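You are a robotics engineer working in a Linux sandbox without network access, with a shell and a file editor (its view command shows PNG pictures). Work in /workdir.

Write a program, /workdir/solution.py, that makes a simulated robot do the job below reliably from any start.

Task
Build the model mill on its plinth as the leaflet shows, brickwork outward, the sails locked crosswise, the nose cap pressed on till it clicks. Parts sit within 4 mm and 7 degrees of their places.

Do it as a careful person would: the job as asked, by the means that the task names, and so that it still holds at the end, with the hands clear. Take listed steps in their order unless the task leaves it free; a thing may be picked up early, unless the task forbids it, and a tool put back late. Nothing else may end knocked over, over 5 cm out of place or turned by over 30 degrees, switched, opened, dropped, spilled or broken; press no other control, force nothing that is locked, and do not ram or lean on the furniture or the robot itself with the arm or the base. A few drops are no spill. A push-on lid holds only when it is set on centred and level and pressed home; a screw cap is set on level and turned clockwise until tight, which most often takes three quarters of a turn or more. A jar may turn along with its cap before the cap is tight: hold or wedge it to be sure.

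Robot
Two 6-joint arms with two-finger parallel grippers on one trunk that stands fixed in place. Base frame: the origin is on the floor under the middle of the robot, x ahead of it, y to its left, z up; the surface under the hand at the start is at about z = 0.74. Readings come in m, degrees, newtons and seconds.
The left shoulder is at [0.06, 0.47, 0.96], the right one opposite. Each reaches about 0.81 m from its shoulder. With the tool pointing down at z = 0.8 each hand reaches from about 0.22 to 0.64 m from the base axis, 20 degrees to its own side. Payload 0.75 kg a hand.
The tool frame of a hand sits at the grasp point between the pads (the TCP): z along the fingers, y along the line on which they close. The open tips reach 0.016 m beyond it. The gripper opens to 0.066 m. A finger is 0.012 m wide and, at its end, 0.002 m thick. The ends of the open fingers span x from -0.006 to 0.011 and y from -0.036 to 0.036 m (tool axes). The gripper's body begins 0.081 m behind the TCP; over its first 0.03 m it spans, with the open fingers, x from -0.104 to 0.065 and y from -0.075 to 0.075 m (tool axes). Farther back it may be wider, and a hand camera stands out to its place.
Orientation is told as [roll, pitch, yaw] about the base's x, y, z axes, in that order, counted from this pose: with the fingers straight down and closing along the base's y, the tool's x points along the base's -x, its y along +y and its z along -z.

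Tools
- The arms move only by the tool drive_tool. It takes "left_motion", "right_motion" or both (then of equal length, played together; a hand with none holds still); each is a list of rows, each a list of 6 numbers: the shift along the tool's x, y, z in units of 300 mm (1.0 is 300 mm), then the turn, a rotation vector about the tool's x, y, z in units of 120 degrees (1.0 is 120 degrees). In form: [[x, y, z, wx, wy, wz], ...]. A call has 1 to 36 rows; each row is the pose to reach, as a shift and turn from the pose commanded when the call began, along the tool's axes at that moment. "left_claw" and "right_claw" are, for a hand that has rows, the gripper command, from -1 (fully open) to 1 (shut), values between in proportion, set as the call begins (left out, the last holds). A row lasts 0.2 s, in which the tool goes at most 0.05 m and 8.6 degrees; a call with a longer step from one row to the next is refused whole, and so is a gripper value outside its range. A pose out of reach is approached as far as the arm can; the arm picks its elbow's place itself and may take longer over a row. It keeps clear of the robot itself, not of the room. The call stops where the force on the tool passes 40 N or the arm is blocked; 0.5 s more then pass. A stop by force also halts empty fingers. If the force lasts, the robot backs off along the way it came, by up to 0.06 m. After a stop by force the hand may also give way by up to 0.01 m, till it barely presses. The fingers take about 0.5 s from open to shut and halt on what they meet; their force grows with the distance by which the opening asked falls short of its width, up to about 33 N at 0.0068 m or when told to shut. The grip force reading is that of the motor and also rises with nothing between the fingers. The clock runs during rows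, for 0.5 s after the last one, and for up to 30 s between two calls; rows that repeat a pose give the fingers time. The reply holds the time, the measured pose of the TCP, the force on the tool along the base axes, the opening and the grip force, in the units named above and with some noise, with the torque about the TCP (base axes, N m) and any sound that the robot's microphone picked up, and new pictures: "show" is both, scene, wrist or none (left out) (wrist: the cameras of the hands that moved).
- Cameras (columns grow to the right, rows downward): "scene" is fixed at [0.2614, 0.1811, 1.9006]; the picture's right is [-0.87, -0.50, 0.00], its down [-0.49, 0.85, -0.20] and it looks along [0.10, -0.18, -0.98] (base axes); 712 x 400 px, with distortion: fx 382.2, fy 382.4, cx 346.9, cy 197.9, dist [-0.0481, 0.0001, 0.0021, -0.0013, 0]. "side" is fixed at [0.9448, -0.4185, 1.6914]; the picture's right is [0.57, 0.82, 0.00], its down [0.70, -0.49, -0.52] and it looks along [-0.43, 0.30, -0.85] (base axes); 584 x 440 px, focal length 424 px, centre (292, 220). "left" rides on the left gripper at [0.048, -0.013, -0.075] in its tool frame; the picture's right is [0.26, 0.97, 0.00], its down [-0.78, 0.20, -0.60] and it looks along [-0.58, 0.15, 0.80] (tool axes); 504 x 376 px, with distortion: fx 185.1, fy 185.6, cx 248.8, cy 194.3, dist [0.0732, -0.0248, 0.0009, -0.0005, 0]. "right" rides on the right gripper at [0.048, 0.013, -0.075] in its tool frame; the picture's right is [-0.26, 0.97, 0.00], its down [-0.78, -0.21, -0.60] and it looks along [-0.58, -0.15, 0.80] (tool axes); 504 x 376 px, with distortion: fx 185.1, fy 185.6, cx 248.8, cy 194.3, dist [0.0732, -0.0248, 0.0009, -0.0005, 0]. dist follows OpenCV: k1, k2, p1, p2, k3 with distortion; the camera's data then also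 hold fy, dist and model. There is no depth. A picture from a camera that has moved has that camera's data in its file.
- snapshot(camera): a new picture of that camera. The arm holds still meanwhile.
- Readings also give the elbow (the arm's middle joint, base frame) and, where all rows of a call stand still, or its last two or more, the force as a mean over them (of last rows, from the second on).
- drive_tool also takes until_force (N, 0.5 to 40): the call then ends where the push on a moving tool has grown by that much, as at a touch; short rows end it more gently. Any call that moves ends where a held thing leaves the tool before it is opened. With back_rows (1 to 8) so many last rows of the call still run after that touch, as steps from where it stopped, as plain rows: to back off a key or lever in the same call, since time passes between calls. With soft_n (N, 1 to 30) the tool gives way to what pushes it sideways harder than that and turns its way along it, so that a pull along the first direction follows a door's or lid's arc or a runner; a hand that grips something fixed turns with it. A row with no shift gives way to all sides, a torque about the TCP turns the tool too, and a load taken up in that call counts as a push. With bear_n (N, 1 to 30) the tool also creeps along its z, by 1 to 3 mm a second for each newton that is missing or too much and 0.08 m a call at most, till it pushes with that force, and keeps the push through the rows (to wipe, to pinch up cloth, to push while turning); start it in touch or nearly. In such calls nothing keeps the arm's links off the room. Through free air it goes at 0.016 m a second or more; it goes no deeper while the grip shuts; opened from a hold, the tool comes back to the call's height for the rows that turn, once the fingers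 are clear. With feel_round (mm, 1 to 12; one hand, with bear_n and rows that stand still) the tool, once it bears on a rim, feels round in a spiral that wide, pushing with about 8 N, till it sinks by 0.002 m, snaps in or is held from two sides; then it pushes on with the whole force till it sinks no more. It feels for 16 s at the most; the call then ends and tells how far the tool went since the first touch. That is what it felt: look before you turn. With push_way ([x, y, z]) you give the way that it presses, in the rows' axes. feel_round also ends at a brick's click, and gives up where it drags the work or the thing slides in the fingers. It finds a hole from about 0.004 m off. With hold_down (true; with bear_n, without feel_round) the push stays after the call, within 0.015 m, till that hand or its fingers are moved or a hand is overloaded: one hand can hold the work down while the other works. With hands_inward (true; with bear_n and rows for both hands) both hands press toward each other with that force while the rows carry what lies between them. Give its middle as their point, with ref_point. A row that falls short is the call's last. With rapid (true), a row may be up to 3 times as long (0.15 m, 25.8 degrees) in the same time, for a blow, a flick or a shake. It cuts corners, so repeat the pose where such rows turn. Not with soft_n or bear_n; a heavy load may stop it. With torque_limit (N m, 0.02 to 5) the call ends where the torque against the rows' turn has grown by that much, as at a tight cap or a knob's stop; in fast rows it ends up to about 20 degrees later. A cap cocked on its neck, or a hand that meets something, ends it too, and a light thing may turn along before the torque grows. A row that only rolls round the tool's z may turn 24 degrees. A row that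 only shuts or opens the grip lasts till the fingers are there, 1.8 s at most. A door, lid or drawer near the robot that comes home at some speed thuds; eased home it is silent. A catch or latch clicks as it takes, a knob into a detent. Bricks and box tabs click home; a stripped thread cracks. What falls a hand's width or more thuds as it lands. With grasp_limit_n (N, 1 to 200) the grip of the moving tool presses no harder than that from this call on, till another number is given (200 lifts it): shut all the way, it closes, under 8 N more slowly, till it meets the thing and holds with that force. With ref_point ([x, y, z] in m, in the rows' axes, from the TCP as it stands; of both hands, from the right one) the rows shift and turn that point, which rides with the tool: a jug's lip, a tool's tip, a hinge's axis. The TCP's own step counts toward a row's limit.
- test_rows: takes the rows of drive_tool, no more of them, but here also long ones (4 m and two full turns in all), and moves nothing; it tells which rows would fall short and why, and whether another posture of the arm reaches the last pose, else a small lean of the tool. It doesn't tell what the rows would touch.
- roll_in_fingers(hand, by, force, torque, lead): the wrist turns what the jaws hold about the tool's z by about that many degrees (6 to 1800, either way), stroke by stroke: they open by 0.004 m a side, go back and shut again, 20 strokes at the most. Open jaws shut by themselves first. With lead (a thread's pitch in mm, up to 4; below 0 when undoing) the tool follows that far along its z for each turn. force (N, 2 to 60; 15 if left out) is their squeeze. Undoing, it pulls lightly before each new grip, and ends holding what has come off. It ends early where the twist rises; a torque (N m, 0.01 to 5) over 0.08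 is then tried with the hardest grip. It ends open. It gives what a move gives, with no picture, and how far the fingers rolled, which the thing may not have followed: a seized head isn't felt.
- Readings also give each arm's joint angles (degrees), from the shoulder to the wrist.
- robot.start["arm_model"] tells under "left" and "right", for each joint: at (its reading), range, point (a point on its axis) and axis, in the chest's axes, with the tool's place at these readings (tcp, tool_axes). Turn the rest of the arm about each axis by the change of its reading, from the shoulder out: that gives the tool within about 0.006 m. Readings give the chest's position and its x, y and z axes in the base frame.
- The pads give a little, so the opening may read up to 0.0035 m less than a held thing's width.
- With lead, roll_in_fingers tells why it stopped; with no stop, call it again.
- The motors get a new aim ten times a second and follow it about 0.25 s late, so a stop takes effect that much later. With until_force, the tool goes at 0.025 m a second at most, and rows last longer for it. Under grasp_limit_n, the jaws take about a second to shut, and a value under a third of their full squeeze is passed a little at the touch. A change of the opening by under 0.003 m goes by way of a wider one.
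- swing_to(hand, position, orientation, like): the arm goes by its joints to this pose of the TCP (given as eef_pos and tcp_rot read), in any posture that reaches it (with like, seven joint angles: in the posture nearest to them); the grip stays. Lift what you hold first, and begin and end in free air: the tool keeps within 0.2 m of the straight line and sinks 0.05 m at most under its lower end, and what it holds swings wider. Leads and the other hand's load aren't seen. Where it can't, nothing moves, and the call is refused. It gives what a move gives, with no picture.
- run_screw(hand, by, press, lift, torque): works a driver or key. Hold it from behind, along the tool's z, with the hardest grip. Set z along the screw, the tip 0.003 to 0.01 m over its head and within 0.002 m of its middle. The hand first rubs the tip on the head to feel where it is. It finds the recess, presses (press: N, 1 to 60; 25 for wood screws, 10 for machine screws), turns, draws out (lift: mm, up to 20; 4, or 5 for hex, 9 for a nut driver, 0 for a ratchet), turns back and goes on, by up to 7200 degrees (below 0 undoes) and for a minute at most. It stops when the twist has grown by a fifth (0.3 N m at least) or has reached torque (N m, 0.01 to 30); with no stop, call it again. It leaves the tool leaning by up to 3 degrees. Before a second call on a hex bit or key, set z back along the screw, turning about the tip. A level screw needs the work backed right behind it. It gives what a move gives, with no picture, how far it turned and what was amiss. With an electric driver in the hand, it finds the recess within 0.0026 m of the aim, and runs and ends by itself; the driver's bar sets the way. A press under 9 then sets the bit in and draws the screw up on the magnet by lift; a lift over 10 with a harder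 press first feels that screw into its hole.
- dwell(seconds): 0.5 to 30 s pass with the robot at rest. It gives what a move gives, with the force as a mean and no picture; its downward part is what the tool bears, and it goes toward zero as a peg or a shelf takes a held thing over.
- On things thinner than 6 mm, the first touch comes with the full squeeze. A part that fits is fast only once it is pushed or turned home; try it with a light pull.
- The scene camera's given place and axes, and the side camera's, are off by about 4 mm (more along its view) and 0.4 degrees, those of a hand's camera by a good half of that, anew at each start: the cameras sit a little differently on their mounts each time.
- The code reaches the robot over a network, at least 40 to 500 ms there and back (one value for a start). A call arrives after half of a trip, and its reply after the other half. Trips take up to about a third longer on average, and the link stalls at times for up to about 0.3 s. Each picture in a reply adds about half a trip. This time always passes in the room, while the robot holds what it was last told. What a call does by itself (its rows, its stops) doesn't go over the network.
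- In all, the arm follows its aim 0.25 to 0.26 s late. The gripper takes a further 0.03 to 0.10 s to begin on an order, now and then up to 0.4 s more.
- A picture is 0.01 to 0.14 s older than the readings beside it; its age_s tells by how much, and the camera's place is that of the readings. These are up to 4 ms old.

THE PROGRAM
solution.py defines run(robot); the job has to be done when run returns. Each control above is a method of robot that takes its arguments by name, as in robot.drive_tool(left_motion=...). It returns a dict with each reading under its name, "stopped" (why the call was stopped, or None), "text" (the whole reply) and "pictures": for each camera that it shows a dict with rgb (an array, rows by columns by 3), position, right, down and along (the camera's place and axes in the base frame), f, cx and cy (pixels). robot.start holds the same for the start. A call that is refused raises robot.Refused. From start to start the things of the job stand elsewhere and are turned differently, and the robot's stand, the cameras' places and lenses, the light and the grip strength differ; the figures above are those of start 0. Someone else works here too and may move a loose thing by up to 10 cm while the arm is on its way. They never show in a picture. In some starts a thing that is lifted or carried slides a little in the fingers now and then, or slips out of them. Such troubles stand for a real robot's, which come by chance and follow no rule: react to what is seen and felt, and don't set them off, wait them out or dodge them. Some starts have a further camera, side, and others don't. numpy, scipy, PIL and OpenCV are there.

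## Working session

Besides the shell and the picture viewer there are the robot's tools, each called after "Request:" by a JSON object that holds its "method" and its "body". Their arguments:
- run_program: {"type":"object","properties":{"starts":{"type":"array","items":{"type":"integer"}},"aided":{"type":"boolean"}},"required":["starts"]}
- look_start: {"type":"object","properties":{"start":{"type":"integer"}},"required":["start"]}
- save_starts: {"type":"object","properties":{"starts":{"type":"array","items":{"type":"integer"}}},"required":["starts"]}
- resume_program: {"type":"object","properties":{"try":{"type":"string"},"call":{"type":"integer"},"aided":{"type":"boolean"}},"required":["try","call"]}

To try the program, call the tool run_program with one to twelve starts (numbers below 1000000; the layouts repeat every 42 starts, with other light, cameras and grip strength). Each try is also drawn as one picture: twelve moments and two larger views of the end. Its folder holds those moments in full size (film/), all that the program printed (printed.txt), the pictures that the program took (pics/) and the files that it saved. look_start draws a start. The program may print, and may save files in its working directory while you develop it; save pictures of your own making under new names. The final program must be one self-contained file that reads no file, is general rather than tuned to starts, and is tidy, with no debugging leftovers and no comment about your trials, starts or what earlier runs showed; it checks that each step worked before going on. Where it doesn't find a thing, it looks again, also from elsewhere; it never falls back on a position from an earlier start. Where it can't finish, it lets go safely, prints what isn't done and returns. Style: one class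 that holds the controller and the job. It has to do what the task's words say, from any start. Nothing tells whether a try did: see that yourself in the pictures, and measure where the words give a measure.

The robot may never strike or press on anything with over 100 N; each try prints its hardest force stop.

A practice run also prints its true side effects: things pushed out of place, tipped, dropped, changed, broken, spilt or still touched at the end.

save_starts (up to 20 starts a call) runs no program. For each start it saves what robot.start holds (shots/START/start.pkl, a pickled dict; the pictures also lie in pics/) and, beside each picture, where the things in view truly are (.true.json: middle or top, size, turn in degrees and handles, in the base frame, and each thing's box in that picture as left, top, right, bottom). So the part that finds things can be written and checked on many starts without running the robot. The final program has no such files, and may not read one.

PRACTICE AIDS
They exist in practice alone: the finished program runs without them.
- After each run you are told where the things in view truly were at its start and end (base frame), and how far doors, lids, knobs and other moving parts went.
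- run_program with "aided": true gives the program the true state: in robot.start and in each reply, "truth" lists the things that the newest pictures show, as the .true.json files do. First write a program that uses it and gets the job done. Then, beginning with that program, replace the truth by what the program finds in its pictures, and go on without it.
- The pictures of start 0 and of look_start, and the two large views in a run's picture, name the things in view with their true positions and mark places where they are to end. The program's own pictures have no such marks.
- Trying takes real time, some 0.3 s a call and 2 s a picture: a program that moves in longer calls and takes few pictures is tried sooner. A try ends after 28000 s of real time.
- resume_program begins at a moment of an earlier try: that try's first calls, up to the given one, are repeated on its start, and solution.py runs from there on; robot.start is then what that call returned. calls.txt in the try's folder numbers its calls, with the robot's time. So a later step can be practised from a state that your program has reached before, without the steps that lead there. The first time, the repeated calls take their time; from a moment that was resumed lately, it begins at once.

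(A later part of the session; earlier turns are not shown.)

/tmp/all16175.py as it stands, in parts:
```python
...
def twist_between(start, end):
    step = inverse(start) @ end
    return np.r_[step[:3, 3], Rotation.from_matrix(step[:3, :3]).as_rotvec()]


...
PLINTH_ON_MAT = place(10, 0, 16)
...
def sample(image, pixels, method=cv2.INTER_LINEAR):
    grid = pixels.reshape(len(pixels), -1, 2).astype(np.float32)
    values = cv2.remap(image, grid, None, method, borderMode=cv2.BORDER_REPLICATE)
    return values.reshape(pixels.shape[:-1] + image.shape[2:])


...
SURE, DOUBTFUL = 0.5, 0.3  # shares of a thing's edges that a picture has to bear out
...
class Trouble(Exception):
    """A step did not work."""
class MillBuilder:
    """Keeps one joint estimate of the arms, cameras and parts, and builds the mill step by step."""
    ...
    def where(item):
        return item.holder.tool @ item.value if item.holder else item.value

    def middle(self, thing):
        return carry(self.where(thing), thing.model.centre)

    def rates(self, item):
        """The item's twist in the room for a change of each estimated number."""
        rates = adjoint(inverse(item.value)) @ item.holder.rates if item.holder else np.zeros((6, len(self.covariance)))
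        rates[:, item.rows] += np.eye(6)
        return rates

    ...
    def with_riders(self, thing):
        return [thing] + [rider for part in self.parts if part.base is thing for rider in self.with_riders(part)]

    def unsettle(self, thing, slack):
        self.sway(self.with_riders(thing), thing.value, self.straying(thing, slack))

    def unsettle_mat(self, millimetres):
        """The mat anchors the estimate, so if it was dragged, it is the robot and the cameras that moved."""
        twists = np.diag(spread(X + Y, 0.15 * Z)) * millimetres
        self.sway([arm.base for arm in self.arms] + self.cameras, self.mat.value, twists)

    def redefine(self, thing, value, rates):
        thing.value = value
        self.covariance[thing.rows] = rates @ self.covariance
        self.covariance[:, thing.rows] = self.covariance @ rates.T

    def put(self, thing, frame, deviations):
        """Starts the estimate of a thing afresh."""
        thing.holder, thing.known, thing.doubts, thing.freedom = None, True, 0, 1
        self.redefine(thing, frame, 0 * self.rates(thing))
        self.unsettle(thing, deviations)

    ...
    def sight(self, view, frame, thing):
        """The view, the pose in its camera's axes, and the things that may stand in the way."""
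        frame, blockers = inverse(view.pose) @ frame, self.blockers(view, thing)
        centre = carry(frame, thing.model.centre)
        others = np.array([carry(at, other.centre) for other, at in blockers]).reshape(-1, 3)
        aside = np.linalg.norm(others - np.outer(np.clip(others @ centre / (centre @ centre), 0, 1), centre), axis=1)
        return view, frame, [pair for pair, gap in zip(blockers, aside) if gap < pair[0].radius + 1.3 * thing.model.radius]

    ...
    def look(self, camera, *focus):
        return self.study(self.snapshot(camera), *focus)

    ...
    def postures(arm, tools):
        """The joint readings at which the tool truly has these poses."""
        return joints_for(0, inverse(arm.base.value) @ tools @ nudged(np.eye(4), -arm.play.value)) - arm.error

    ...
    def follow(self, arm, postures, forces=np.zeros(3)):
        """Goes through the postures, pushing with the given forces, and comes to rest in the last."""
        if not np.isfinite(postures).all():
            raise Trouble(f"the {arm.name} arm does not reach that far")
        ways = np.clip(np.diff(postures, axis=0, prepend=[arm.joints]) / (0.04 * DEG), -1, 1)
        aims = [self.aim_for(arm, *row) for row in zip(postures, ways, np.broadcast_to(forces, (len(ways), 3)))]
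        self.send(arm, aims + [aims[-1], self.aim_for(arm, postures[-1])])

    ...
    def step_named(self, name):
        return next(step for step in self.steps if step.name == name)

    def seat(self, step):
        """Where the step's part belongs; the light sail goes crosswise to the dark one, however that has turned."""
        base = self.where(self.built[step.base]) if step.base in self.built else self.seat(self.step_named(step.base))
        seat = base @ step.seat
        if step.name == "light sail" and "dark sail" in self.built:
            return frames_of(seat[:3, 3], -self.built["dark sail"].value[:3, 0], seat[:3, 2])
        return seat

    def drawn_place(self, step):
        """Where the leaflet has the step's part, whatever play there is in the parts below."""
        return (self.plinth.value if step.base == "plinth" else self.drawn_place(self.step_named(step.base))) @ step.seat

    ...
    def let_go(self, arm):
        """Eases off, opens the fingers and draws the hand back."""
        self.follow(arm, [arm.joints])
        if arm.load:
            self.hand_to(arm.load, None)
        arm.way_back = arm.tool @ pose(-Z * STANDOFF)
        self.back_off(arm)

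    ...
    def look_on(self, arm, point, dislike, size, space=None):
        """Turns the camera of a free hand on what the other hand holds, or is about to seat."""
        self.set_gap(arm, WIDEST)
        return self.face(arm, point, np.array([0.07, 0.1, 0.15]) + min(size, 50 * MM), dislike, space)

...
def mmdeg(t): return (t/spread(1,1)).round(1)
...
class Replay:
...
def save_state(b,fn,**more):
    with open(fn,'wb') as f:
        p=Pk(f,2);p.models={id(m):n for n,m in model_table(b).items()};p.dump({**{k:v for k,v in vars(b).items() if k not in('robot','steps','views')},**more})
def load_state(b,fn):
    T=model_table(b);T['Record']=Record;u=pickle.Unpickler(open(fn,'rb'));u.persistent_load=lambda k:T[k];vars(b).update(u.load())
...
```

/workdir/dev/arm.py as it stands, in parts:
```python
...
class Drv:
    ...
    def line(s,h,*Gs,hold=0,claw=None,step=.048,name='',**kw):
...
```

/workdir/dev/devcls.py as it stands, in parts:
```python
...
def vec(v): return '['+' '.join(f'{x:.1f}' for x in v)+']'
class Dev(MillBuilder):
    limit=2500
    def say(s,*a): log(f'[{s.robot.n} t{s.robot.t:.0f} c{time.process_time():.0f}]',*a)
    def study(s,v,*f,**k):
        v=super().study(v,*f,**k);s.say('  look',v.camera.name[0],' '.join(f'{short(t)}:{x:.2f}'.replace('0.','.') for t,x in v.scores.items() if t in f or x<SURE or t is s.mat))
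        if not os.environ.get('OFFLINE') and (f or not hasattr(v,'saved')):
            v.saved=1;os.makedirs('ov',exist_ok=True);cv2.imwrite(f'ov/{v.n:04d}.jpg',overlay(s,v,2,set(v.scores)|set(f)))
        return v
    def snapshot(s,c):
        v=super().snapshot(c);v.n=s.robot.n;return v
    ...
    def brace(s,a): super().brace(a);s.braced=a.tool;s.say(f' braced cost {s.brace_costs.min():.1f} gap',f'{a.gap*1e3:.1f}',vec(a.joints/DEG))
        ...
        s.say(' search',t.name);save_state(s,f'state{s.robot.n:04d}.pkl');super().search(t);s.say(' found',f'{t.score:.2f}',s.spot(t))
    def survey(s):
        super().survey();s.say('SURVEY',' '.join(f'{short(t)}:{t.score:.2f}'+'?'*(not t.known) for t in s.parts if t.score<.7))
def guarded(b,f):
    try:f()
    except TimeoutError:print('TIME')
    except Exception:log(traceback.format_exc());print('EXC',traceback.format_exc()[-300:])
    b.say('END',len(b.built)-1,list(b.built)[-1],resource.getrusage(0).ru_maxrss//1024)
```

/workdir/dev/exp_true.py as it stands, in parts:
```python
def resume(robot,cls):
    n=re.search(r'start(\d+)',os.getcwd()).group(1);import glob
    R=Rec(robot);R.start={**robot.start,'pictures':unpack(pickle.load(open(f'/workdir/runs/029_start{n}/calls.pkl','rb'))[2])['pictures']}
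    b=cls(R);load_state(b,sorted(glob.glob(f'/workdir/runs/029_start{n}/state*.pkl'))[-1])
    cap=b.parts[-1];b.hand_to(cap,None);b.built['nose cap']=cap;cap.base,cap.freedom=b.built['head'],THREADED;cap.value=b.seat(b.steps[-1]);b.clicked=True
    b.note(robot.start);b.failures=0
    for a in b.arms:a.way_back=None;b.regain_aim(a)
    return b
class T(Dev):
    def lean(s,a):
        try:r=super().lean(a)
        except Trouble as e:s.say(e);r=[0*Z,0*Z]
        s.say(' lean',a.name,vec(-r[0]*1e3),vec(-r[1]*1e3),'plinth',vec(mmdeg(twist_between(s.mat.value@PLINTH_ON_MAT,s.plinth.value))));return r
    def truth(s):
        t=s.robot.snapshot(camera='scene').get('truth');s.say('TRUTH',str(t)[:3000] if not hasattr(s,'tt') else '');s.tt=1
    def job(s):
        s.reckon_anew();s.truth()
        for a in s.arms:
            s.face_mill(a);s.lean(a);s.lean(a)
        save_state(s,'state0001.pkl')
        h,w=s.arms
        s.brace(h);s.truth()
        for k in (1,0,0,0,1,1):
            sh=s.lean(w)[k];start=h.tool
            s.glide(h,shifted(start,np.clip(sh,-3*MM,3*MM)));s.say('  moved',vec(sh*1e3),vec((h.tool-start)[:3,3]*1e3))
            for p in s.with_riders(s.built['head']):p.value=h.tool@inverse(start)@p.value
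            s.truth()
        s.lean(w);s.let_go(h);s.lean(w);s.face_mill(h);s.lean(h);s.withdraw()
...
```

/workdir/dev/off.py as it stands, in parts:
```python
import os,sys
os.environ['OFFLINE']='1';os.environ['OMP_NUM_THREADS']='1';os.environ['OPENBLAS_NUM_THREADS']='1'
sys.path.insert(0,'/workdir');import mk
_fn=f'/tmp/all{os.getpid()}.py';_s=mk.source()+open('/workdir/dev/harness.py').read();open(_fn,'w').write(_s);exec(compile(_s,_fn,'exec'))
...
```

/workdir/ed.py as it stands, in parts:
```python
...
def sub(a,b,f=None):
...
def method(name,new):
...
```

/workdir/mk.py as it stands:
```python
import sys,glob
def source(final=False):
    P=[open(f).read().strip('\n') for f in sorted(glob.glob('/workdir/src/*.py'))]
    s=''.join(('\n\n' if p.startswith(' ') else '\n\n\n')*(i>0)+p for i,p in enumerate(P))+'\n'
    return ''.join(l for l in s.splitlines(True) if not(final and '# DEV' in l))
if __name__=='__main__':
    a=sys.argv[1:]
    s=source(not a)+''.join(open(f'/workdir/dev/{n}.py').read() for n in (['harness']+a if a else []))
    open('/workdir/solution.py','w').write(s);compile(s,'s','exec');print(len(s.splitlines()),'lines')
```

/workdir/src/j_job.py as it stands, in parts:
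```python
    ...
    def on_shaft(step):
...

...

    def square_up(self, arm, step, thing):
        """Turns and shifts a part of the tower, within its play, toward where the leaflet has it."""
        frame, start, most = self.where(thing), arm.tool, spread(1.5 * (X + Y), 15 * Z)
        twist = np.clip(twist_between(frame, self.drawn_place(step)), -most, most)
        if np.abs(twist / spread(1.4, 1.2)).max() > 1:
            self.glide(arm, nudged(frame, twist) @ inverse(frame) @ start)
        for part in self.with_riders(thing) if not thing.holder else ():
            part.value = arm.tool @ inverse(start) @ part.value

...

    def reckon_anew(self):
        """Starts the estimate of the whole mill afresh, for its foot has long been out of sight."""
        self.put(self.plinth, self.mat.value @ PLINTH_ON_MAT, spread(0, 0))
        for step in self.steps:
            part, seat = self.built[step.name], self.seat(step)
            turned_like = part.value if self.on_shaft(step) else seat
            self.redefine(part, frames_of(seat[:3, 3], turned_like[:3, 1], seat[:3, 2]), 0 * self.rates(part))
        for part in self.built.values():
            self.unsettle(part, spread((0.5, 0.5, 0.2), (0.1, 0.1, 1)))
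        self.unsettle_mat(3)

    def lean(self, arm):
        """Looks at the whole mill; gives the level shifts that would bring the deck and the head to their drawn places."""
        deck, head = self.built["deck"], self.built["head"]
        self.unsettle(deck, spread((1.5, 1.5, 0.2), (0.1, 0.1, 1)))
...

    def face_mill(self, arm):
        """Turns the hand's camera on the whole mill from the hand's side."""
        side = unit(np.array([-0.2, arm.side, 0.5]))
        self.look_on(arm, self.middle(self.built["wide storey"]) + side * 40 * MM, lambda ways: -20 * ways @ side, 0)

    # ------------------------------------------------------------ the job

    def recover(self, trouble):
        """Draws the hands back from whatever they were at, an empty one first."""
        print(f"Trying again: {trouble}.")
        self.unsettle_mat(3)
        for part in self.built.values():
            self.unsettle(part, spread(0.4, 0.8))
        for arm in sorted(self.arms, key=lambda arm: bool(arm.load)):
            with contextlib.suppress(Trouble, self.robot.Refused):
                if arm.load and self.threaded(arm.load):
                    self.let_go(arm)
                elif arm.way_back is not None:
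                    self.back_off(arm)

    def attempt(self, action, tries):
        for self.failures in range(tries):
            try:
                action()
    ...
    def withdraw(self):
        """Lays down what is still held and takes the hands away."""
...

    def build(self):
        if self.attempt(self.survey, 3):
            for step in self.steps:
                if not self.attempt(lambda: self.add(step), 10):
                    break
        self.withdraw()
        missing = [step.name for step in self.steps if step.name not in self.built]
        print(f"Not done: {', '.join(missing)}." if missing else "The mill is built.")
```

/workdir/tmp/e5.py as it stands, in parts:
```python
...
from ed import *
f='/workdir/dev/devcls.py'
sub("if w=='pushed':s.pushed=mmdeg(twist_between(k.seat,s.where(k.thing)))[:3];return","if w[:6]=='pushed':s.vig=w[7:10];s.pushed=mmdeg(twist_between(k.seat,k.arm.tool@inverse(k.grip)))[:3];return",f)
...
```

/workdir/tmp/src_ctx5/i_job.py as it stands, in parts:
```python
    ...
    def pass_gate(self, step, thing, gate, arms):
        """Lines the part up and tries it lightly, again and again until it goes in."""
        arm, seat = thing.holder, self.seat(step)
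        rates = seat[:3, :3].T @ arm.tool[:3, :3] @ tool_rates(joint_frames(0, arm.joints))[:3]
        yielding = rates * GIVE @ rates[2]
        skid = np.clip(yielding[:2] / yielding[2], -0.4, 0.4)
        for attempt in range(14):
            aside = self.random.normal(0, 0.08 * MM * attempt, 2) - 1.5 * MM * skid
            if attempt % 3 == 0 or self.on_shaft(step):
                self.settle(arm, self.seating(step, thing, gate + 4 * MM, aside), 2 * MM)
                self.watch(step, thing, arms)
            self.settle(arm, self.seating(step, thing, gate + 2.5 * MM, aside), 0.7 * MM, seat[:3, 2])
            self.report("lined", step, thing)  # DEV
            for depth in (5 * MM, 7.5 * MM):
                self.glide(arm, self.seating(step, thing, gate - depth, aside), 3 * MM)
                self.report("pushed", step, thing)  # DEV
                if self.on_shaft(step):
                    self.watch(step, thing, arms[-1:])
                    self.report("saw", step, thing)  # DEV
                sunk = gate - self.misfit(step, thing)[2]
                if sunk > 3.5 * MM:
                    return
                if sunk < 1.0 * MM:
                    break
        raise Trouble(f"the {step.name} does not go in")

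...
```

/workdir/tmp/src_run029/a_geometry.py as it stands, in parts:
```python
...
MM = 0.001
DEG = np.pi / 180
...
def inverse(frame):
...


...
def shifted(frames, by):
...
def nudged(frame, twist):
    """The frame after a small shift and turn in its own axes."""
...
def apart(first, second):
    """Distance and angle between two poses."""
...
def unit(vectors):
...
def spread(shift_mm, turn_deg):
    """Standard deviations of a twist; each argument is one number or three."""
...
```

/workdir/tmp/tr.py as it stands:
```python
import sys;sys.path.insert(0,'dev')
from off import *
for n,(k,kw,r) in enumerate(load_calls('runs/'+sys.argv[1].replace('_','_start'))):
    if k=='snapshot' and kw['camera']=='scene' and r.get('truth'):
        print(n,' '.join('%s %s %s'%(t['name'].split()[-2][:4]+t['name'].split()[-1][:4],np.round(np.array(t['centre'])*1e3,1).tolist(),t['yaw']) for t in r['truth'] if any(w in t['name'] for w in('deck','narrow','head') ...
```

```bash
cd /workdir && cat > tmp/hd.py <<'E'
import sys,glob,re;sys.path.insert(0,'dev')
from off import *
np.set_printoptions(precision=1,suppress=True,linewidth=200)
for d in sorted(glob.glob('runs/02[689]_start*')):
    b=MillBuilder(Replay(d,0));load_state(b,sorted(glob.glob(d+'/state*.pkl'))[-1])
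    if 'light sail' not in b.built:continue
    P=b.mat.value@PLINTH_ON_MAT;p=mmdeg(twist_between(P,b.plinth.value));b.plinth.value=P
    print(d[5:],'plinth',p,'head',mmdeg(twist_between(b.drawn_place(b.step_named('head')),b.built['head'].value)))
E
python3 tmp/hd.py
```

```text
026_start126 plinth [ 0.3  0.3 -0.   0.  -0.   0. ] head [ 1.5 -1.   0.7 -0.2 -0.1  1. ]
026_start128 plinth [ 0.4  0.  -0.1  0.1 -0.2 -0.2] head [ 2.7  0.2  1.2 -1.3 -0.4 -1. ]
026_start136 plinth [-0.1 -0.9 -0.2 -0.   0.1  0.4] head [ 0.8 -0.4  1.  -1.2  0.1 -2.2]
026_start138 plinth [ 0.3 -0.3 -0.8 -0.1  0.   0. ] head [ 3.3  0.2  0.4 -0.1  0.   0.1]
026_start144 plinth [ 0.3  0.4 -0.2 -0.   0.1  0. ] head [ 1.   1.3  0.7 -0.5 -0.1 -5.9]
026_start151 plinth [ 0.1 -0.1 -0.2  0.  -0.  -0.1] head [ 2.1  1.5  1.  -0.6 -0.3 -1.2]
026_start153 plinth [-0.1  0.8 -0.2  0.4  0.1  0. ] head [1.6 2.1 0.8 0.6 0.2 1.3]
026_start160 plinth [ 0.2 -0.  -0.1 -0.2 -0.3  0.5] head [ 0.8  0.1  0.8 -2.6 -0.1 -3.3]
026_start164 plinth [0.2 0.4 0.1 0.  0.  0.1] head [ 1.3  1.1  0.7 -0.4 -0.2 -0.6]
026_start165 plinth [-0.2  0.5  0.1 -0.  -0.1  0.1] head [ 2.2  0.8  0.9 -0.3 -0.5 -0.5]
028_start140 plinth [ 1.4 -0.   2.7  2.6  1.1  0.2] head [ 1.4 -0.3  1.   0.3 -0.2  1.5]
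028_start148 plinth [-0.1 -0.5 -0.1 -0.3 -0.2 -0.2] head [ 1.2 -0.3  0.6 -0.6 -0.2  2.3]
028_start154 plinth [-0.  -0.2 -0.2 -0.1 -0.2 -0.1] head [ 1.1  1.1  0.8  0.5 -0.4  0.9]
028_start155 plinth [ 0.   0.2  0.2  0.1 -0.2 -0.2] head [ 2.9  0.9  1.1 -0.2 -0.4  0.2]
028_start156 plinth [ 0.6  0.2  0.2  0.3 -0.2  0.1] head [ 2.7  0.6  1.3 -2.  -0.6  1.2]
028_start157 plinth [ 0.3 -0.1  0.4  0.6 -0.5  0.6] head [ 2.9  0.5  1.1 -0.5  0.4  0.2]
028_start166 plinth [ 8.3  0.3  4.9  0.5 -3.4  0.5] head [-1.8 -0.4  4.7 -1.  -3.4  2. ]
028_start167 plinth [ 0.4 -0.6  0.2 -0.1 -0.2 -0. ] head [ 1.5  0.1  0.9 -0.2 -0.   0.7]
028_start204 plinth [-0.3 -0.3 -0.9  0.2  0.9 -0.3] head [ 0.3 -1.   0.4  0.3 -0.2 -1. ]
028_start331 plinth [ 0.5  0.   0.1 -0.1 -0.   0.1] head [ 3.4 -0.2  0.5 -0.3 -0.2 -0.7]
029_start169 plinth [-0.2  0.5  0.2  0.3 -0.1 -0.1] head [ 2.9  0.1  1.1 -0.7 -0.5  0.5]
029_start175 plinth [-0.5 -0.4  0.2 -0.3  0.  -0.5] head [ 1.4  0.5  1.1  0.4 -0.   0. ]
029_start179 plinth [-0.1  0.3 -0.2 -0.4  0.4  0.5] head [ 0.5  1.5  0.8 -0.4  1.2 -2.2]
029_start181 plinth [ 0.2 -0.1 -0.1  0.1 -0.2 -0.1] head [ 2.2  0.3  0.9 -0.2 -0.1 -1.4]
029_start188 plinth [ 0.3 -0.1  0.6  0.  -2.   0.4] head [-0.7  0.8  1.3  0.1  0.3  0.3]
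029_start189 plinth [ 0.2  0.3 -0.   0.  -0.2 -0.3] head [ 2.   0.6  1.  -0.5 -0.5 -0.7]
029_start192 plinth [ 0.  -0.   0.9 -0.6  0.  -0. ] head [ 0.9 -0.1  1.2 -1.5 -0.5 -2.9]
029_start194 plinth [ 0.2  0.  -0.3 -0.4 -0.1  0.2] head [ 2.9 -0.   1.  -0.5  0.   0.4]
029_start198 plinth [ 0.5 -0.3 -0.3  0.   0.3  0.2] head [ 2.8 -0.2  0.8  0.2 -0.2  0.2]
029_start200 plinth [ 0.3 -1.2  2.1  4.6  4.4  0.3] head [ 3.  -0.9  1.1 -1.4 -0.5 -1.1]
029_start203 plinth [ 0.4  0.4  0.1 -0.  -0.   0. ] head [ 2.7  1.4  0.9 -0.2 -0.3  0.3]
029_start208 plinth [-0.1  0.  -0.2 -0.1 -0.   0. ] head [ 3.3  0.3  1.2  0.2 -0.8 -0.8]
```

```bash
cd /workdir && cat > tmp/e.py <<'E'
from ed import *
method('reckon_anew','''
    def reckon_anew(self):
        """Starts the estimate of the whole mill afresh, for its foot has long been out of sight."""
        head = self.built["head"]
        from_head = inverse(head.value)
        self.put(self.plinth, self.mat.value @ PLINTH_ON_MAT, spread(0, 0))
        for step in self.steps:
            part = self.built[step.name]
            frame = head.value @ from_head @ part.value if self.on_shaft(step) else self.seat(step)
            self.redefine(part, frame, 0 * self.rates(part))
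        for part in self.built.values():
            self.unsettle(part, spread((0.5, 0.5, 0.2), (0.1, 0.1, 1)))
        self.unsettle_mat(2)
''')
method('lean','''
    def worst_offset(self, camera):
        """Looks at the whole mill, and tells how far aside of its drawn place a part stands at the most."""
        deck, head = self.built["deck"], self.built["head"]
        self.unsettle(deck, spread((1.5, 1.5, 0.2), (0.1, 0.1, 1)))
        self.unsettle(head, spread((1, 1, 0.3), (0.5, 0.5, 2)))
        view = self.look(camera, self.plinth, deck, head)
        if min(view.scores.get(part, 0) for part in (self.plinth, deck, head)) < SURE:
            raise Trouble("the mill is not seen well")
        offsets = [self.drawn_place(step) - self.built[step.name].value for step in self.steps if not self.on_shaft(step)]
        return np.linalg.norm(np.array(offsets)[:, :2, 3], axis=1).max()
''')
method('face_mill','''
    def face_mill(self, arm):
        """Turns the hand's camera on the whole mill from the hand's side."""
        side = unit(np.array([-0.2, arm.side, 0.5]) + self.random.normal(0, 0.1 * self.failures, 3))
        self.look_on(arm, self.middle(self.built["wide storey"]) + side * 40 * MM, lambda ways: -20 * ways @ side, 0)

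    def stand_true(self):
        """The pushes may have shifted the tower within its play; if a look shows that, the head is held and drawn back."""
        helper, watcher = self.arms[::-1] if self.failures % 2 else self.arms
        self.reckon_anew()
        for arm in (helper, watcher):
            self.face_mill(arm)
        self.worst_offset(helper.camera)
        if self.worst_offset(watcher.camera) < 2.6 * MM:
            return
        self.brace(helper)
        for _ in range(4):
            self.worst_offset(watcher.camera)
            self.square_up(helper, self.step_named("head"), self.built["head"], 0.4)
        self.let_go(helper)
        if self.worst_offset(watcher.camera) > 3.4 * MM:
            raise Trouble("the tower stands off the middle of the plinth")
''')
method('square_up','''
    def square_up(self, arm, step, thing, force=0):
        """Turns and shifts a part of the tower, within its play, toward where the leaflet has it, with up to so much force."""
        frame, start, most = self.where(thing), arm.tool, spread(1.5 * (X + Y), 15 * Z)
        twist = np.clip(twist_between(frame, self.drawn_place(step)), -most, most)
        if np.abs(twist / spread(1.4, 1.2)).max() > 1:
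            self.glide(arm, nudged(frame, twist) @ inverse(frame) @ start, push=force * frame[:3, :3] @ twist[:3] / most[0])
        for part in self.with_riders(thing) if not thing.holder else ():
            part.value = arm.tool @ inverse(start) @ part.value
''')
method('glide','''
    def glide(self, arm, goal, step=15 * MM, push=np.zeros(3)):
        """Moves the tool in a straight line."""
        (distance, angle), twist = apart(arm.tool, goal), twist_between(arm.tool, goal)
        count = int(max(distance / step, angle / (5 * DEG))) + 1
        tools = np.array([nudged(arm.tool, twist * (k + 1) / count) for k in range(count)])
        self.follow(arm, self.postures(arm, tools), push)
''')
method('build','''
    def build(self):
        tasks = [("the survey", self.survey, 3)]
        tasks += [(f"the {step.name}", functools.partial(self.add, step), 10) for step in self.steps]
        tasks += [("truing the tower", self.stand_true, 3)]
        while tasks and self.attempt(*tasks[0][1:]):
            del tasks[0]
        self.withdraw()
        print(f"Not done: {', '.join(task[0] for task in tasks)}." if tasks else "The mill is built.")
''')
E
PYTHONPATH=. python3 tmp/e.py; head -30 src/a_geometry.py; grep -n "def survey" -A26 src/g_search.py
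python3 - <<'E'
s=open('/workdir/dev/exp_true.py').read()
s=s[:s.index('class T(Dev)')]+'''class T(Dev):
    def truth(s): s.robot.snapshot(camera='scene')
    def job(s):
        s.reckon_anew();s.truth()
        for a in s.arms:
            s.face_mill(a);s.worst_offset(a.camera)
        w,h=s.arms
        s.brace(h);s.truth()
        for k in range(8):
            s.worst_offset(w.camera);start=h.tool
            if (s.built['deck'].value-s.plinth.value)[1,3]>.0028 or (s.built['head'].value-s.plinth.value)[1,3]>.008:break
            s.glide(h,shifted(start,Y*.002),push=.5*Y)
            for p in s.with_riders(s.built['head']):p.value=h.tool@inverse(start)@p.value
        s.let_go(h);s.truth();s.say('NOW')
        s.say(s.attempt(s.stand_true,3));s.withdraw();s.truth()
def run(robot):
    b=resume(robot,T);guarded(b,b.job)
'''
open('/workdir/dev/exp_true.py','w').write(s)
s=open('/workdir/dev/devcls.py').read()
s=s.replace("    def survey(s):","""    def worst_offset(s,c):
        r=super().worst_offset(c);s.say(' LEAN',c.name,f'{r*1e3:.1f}',*[vec(mmdeg(twist_between(s.drawn_place(s.step_named(n)),s.built[n].value))[[0,1,5]]) for n in('deck','head','fantail')]);return r
    def stand_true(s): save_state(s,f'state{s.robot.n:04d}.pkl');super().stand_true()
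    def survey(s):""").replace('limit=2500','limit=3200')
open('/workdir/dev/devcls.py','w').write(s)
E
```

```text
"""Builds the model mill with two arms, guided by matching models of the parts to the pictures."""
import contextlib
import itertools
import re

import cv2
import numpy as np
from scipy.spatial import ConvexHull
from scipy.spatial.transform import Rotation

MM = 0.001
DEG = np.pi / 180
X, Y, Z = np.eye(3)


class Record:
    """A bundle of named values."""

    def __init__(self, **values):
        vars(self).update(values)


# ---------------------------------------------------------------- poses

def rotation(vector):
    return Rotation.from_rotvec(vector).as_matrix()


def pose(at=(0, 0, 0), turn=(0, 0, 0)):
    """A 4 x 4 pose from a position and a rotation vector or matrix."""
208:    def survey(self):
209-        for arm in self.arms:
210-            self.regain_aim(arm)
211-            self.calibrate_camera(arm)
212-            self.go_home(arm)
213-        self.find_mat()
214-        self.find_leaflet([self.look(camera) for camera in self.cameras])
215-        views = [self.look(camera) for camera in self.cameras]
216-        for arm in self.arms:
217-            for way in ((0, 0.3, 1), (-1, -0.3, 0.7), (0.2, 1, 0.6), (-0.6, 0.6, 1)):
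218-                way = unit(np.multiply(way, (1, arm.side, 1)))
219-                if self.face(arm, self.plinth.value[:3, 3], [0.11, 0.14], lambda ways: 6 * (1 - ways @ way)):
220-                    view = self.snapshot(arm.camera)
221-                    self.track(view, self.plinth, SLACKS[:1] * 6, needed=SURE + 0.1)
222-                    self.study(view)
223-            views += self.look_over(carry(self.mat.value, np.array([(x, y * arm.side, 0) for x, y in SURVEY]) * MM), 0.17)
224-            self.go_home(arm)
225-            self.calibrate_camera(arm)
226-        self.views = views  # DEV
227-        self.find_missing(views)
228-        for thing in self.parts:
229-            if not thing.known or thing.doubts and thing.model.radius < 30 * MM:
230-                with contextlib.suppress(Trouble):
231-                    self.locate(thing)
232-
233-    def search(self, thing):
234-        """Looks for a lost part: at likely spots, then all over the table, from where it last was outward."""
```

```bash
cd /workdir && python3 - <<'E'
from ed import *
sub("import contextlib\nimport itertools","import contextlib\nimport functools\nimport itertools")
E
python3 mk.py devcls exp_true && python3 -c "import solution"
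```

```text
2648 lines
```

Request:
{"method": "resume_program", "body": {"try": "029_start198", "call": 1294, "aided": true}}

```text
start 198: the program ran to its end; ended at 2279 s after 66 calls; force stops 0; side effects: none; picture: runs/033_start198/film.png
truly, at the start (base frame, m): door wall middle [0.42, 0.265, 0.782], turned -30.0 degrees; window wall middle [0.42, 0.165, 0.782], turned -30.0 degrees; window wall middle [0.42, 0.215, 0.782], turned -30.0 degrees; window wall middle [0.42, 0.315, 0.782], turned -30.0 degrees; doorstep block middle [0.495, 0.271, 0.763], turned 150.0 degrees; gallery deck middle [0.627, 0.336, 0.768], turned 44.0 degrees; gallery railing middle [0.43, -0.255, 0.768], turned 0.0 degrees; gallery railing middle [0.43, -0.3, 0.768], turned 0.0 degrees; gallery railing middle [0.43, -0.345, 0.768], turned 0.0 degrees; gallery railing middle [0.43, -0.39, 0.768], turned 0.0 degrees; wide storey middle [0.64, 0.16, 0.778], turned -90.0 degrees; medium storey middle [0.518, -0.46, 0.767], turned -13.0 degrees; narrow storey middle [0.554, 0.132, 0.778], turned 119.0 degrees; mill head middle [0.559, -0.15, 0.767], turned -90.0 degrees; mill roof middle [0.66, 0.06, 0.771], turned 0.0 degrees; mill fantail middle [0.66, -0.045, 0.775], turned -90.0 degrees
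truly, at the end (base frame, m): door wall middle [0.496, -0.005, 0.786], turned -90.0 degrees; window wall middle [0.535, -0.044, 0.786], turned 0.0 degrees; doorstep block middle [0.477, -0.005, 0.768], turned -90.0 degrees; gallery deck middle [0.537, -0.004, 0.826], turned 0.0 degrees; gallery railing middle [0.478, -0.004, 0.833], turned -90.0 degrees; gallery railing middle [0.596, -0.004, 0.833], turned 90.0 degrees; gallery railing middle [0.537, -0.063, 0.833], turned -180.0 degrees; gallery railing middle [0.537, 0.055, 0.833], turned 0.0 degrees; wide storey middle [0.537, -0.004, 0.852], turned -90.0 degrees; medium storey middle [0.537, -0.004, 0.889], turned 180.0 degrees; narrow storey middle [0.536, -0.005, 0.926], turned -180.0 degrees; mill head middle [0.53, -0.005, 0.952], turned -90.0 degrees; mill roof middle [0.536, -0.005, 0.976], turned -90.0 degrees; mill fantail middle [0.59, -0.004, 0.973], turned 0.0 degrees; thrust bead middle [0.502, -0.005, 0.957], turned 91.0 degrees; brown sail stock middle [0.485, -0.005, 0.957], turned -90.0 degrees
```

```bash
cd /workdir; grep -v " look " runs/033_start198/log.txt | cut -c1-200 | sed 's/ t[0-9]* c[0-9]*//';  python3 tmp/tr.py 033_198
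```

```text
[6]  LEAN left 3.1 [2.5 -0.5 -0.1] [3.0 0.4 -0.1] [2.9 0.3 -0.1]
[10]  LEAN right 2.7 [2.4 0.1 0.3] [2.5 0.3 -0.2] [2.5 0.5 -0.2]
[18]  braced cost 1.6 gap 53.7 [28.1 46.1 68.8 89.8 58.8 -113.7]
[20]  LEAN left 4.1 [2.7 -0.1 -0.0] [3.2 0.5 1.4] [3.5 2.1 1.9]
[22]  LEAN left 4.7 [2.5 0.1 -0.2] [3.2 1.8 1.4] [3.5 3.2 1.9]
[24]  LEAN left 5.7 [2.5 0.4 -0.2] [3.6 3.2 1.1] [3.9 4.2 1.5]
[26]  LEAN left 6.3 [2.5 0.6 -0.3] [4.2 3.8 0.5] [4.6 4.3 1.0]
[28]  LEAN left 7.0 [2.5 0.7 -0.3] [4.9 4.1 0.5] [5.3 4.6 0.9]
[30]  LEAN left 8.5 [2.4 0.9 -0.4] [5.2 6.1 0.2] [5.6 6.4 0.6]
[32]  LEAN left 9.9 [2.4 0.7 -0.4] [6.3 6.7 0.3] [6.7 7.3 0.8]
[34]  LEAN left 11.3 [2.4 1.0 -0.5] [7.4 7.6 0.2] [7.8 8.1 0.6]
[39] NOW
[42]  LEAN left 3.0 [2.3 0.2 -0.4] [2.7 1.2 -1.8] [2.6 -0.7 -1.8]
[43]  LEAN right 3.3 [2.5 0.8 -0.2] [3.1 1.1 -1.9] [3.0 -0.7 -1.9]
[54]  braced cost 1.3 gap 53.4 [-27.0 57.8 61.5 -112.4 74.5 124.1]
[55]  LEAN right 3.9 [2.5 0.6 -0.2] [3.3 0.9 -1.8] [3.9 -0.6 -2.3]
[57]  LEAN right 2.8 [2.1 0.5 -0.1] [0.9 -0.6 -0.2] [1.5 -0.7 -0.7]
[58]  LEAN right 2.7 [2.1 0.5 -0.1] [0.9 -0.5 -0.3] [1.6 -0.8 -0.8]
[59]  LEAN right 2.7 [2.1 0.4 -0.2] [0.9 -0.6 -0.3] [1.7 -0.9 -0.8]
[63]  LEAN right 2.8 [2.3 0.5 -0.2] [1.3 -0.3 -0.4] [2.0 -0.7 -0.9]
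[63] True
[66] END 20 nose cap 132
3 galldeck [538.0, -5.0, 826.0] 0.0 narrstor [538.0, -5.0, 927.0] -180.0 millhead [532.0, -5.0, 952.0] -89.0
19 galldeck [538.0, -5.0, 826.0] 0.0 narrstor [538.0, -5.0, 927.0] -180.0 millhead [532.0, -5.0, 952.0] -89.0
39 galldeck [538.0, -4.0, 826.0] 0.0 narrstor [538.0, -4.0, 927.0] 179.0 millhead [532.0, -3.0, 952.0] -91.0
66 galldeck [537.0, -4.0, 826.0] 0.0 narrstor [536.0, -5.0, 926.0] -180.0 millhead [530.0, -5.0, 952.0] -90.0
```

```bash
cd /workdir && python3 - <<'E'
from ed import *
sub("> 3.4 * MM:\n            raise Trouble(\"the tower","> 3.5 * MM:\n            raise Trouble(\"the tower")
E
python3 mk.py && awk 'length>128' solution.py; cat > tmp/lint.py <<'E'
import ast,re,collections,builtins
s=open('/workdir/solution.py').read();t=ast.parse(s)
words=collections.Counter(re.findall(r'[A-Za-z_]\w*',s))
for n in ast.walk(t):
    if isinstance(n,(ast.FunctionDef,ast.ClassDef)) and words[n.name]<2:print('unused def',n.name)
    if isinstance(n,ast.FunctionDef):
        st={x.id for x in ast.walk(n) if isinstance(x,ast.Name) and isinstance(x.ctx,ast.Store)}|{a.arg for a in n.args.args}
        ld={x.id for x in ast.walk(n) if isinstance(x,ast.Name) and isinstance(x.ctx,ast.Load)}
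        if st-ld-{'_'}:print(n.name,'unused',st-ld-{'_'})
for n in t.body:
    if isinstance(n,ast.Assign):
        for x in ast.walk(n):
            if isinstance(x,ast.Name) and isinstance(x.ctx,ast.Store) and words[x.id]<2:print('unused const',x.id)
import solution
allst={x.id for x in ast.walk(t) if isinstance(x,ast.Name) and isinstance(x.ctx,ast.Store)}|{a.arg for a in ast.walk(t) if isinstance(a,ast.arg)}|{n.name for n in ast.walk(t) if isinstance(n,ast.FunctionDef)}
print('undefined',{x.id for x in ast.walk(t) if isinstance(x,ast.Name)}-allst-set(vars(solution))-set(dir(builtins)))
A=[x for x in ast.walk(t) if isinstance(x,ast.Attribute) and isinstance(x.value,ast.Name) and x.value.id=='self']
print('no attr',{x.attr for x in A if isinstance(x.ctx,ast.Load)}-{x.attr for x in A if isinstance(x.ctx,ast.Store)}-set(dir(solution.MillBuilder)))
B=[x for x in ast.walk(t) if isinstance(x,ast.Attribute)]
print('stored only',{x.attr for x in B if isinstance(x.ctx,ast.Store)}-{x.attr for x in B if isinstance(x.ctx,ast.Load)})
E
PYTHONPATH=. python3 tmp/lint.py; grep -n "# DEV" src/*.py | cut -c1-140; tail -8 solution.py; (time python3 tmp/smoke.py sv31 | tail -12) 2>&1 | cut -c1-160
```

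```text
2488 lines
unused def run
src/g_search.py:118:        self.likelihood = likelihood.copy()  # DEV
src/g_search.py:179:        thing.score = score  # DEV
src/g_search.py:226:        self.views = views  # DEV
src/h_plan.py:97:        self.plan_cost = best[0], 0  # DEV
src/i_handling.py:40:            self.inspected = score, views, thing.value  # DEV
src/i_handling.py:76:        self.gripped = arm.gap  # DEV
src/i_handling.py:103:            self.say("  drawn", vigour, (arm.tool - start)[:3, 3] / MM)  # DEV
src/i_handling.py:137:            self.checked = score, best_of([thing.value], [own, side], spread(0.5, 1))[0], value  # DEV
src/j_job.py:79:        self.report("saw", work)  # DEV
src/j_job.py:89:        self.report(f"pushed {vigour}", work)  # DEV
src/j_job.py:98:        self.report("lined", work)  # DEV
src/j_job.py:156:        self.brace_costs = costs  # DEV
src/j_job.py:191:            self.report(f"squeeze {force} {state[1] / MM}", work)  # DEV
src/j_job.py:196:        self.report("squeeze 0", work)  # DEV
src/j_job.py:233:        self.report("left", work)  # DEV
        while tasks and self.attempt(*tasks[0][1:]):
            del tasks[0]
        self.withdraw()
        print(f"Not done: {', '.join(task[0] for task in tasks)}." if tasks else "The mill is built.")


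def run(robot):
    MillBuilder(robot).build()
[507 t1605 c67]  took gap 17.0 17.0 [-0.1 -0.0 0.0 0.0 -0.0 0.0]
[507 t1605 c67]  fit nose cap right [75.3 38.9 80.1 -84.8 71.7 105.7]
[511 t1622 c68]   lined [0.0 -0.1 13.0 -0.0 0.0 -0.0]
[512 t1626 c68]   saw [0.0 -0.8 3.5 -0.0 0.0 -0.0] v0 [0.0 -0.8 3.5] base [0.0 0.0 0.0 0.0 0.0 0.0]
[517 t1642 c69]  braced cost 2.7 gap 53.0 [-31.4 49.3 81.0 -115.1 74.7 135.8]
[518 t1646 c69]   squeeze 2 [0. 0. 0.] [2.4 -6.0 -6.5 -1.0 -0.2 -0.4] brace [-10.4 -8.1 0.2] F [0.1 0.9 -0.4] [0.1 -0.7 -0.5]
[520 t1655 c69]   squeeze 0 [-0.0 -0.9 3.5 -0.0 0.0 -0.0] brace [-0.0 0.0 -0.0] F [0.1 0.9 -0.4] [0.1 -0.7 -0.5]
[526 t1666 c69]   left [-0.0 -0.9 3.5 -0.0 0.0 0.0] base [-0.0 0.0 0.0 -0.0 0.0 0.0]
[526 t1666 c69] DONE nose cap [-3.6 -0.8 3.7 -0.1 -0.0 -0.0]
[532 t1687 c69]  LEAN left 0.0 [0.0 0.0 0.0] [0.0 0.0 0.0] [0.0 0.0 0.0]
[532 t1687 c69]  LEAN right 0.0 [0.0 0.0 0.0] [0.0 0.0 0.0] [0.0 0.0 0.0]
The mill is built.

real	1m16.817s
user	1m8.309s
sys	0m1.331sTraceback (most recent call last):
  File "/workdir/tmp/lint.py", line 14, in <module>
    import solution
  File "/workdir/solution.py", line 7, in <module>
    import cv2
ModuleNotFoundError: No module named 'cv2'
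```

```bash
cd /workdir && sed -i 's/^import solution/import sys;sys.path.insert(0,"\/workdir");import solution/' tmp/lint.py && python3 tmp/lint.py; cp -r src tmp/src_run034; python3 -c "
import random;random.seed(2024);s=sorted(random.sample(range(1000,1000000),12));print(s,[x%42 for x in s])"
```

```text
unused def run
undefined set()
no attr set()
stored only set()
[191532, 210926, 319506, 431009, 493925, 607446, 752424, 759660, 764640, 794999, 796476, 931399] [12, 2, 12, 5, 5, 0, 36, 6, 30, 23, 30, 7]
```

```bash
cd /workdir && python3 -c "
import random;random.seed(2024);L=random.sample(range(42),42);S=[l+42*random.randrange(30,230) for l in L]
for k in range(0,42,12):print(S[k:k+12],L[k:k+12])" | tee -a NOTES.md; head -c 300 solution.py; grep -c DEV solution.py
```

```text
[5868, 5723, 4699, 7369, 3540, 5654, 3712, 3478, 1695, 9313, 3676, 9463] [30, 11, 37, 19, 12, 26, 16, 34, 15, 31, 22, 13]
[1463, 4055, 6716, 4668, 9543, 7367, 8852, 5764, 7883, 2438, 4824, 8288] [35, 23, 38, 6, 9, 17, 32, 10, 29, 2, 36, 14]
[7774, 9645, 3779, 3780, 6255, 5171, 2716, 3423, 5215, 6553, 7664, 8020] [4, 27, 41, 0, 39, 5, 28, 21, 7, 1, 20, 40]
[2797, 4077, 5451, 7946, 4890, 4854] [25, 3, 33, 8, 18, 24]
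"""Builds the model mill with two arms, guided by matching models of the parts to the pictures."""
import contextlib
import functools
import itertools
import re

import cv2
import numpy as np
from scipy.spatial import ConvexHull
from scipy.spatial.transform import Rotation

MM = 0.001
DEG = np.pi / 0
```

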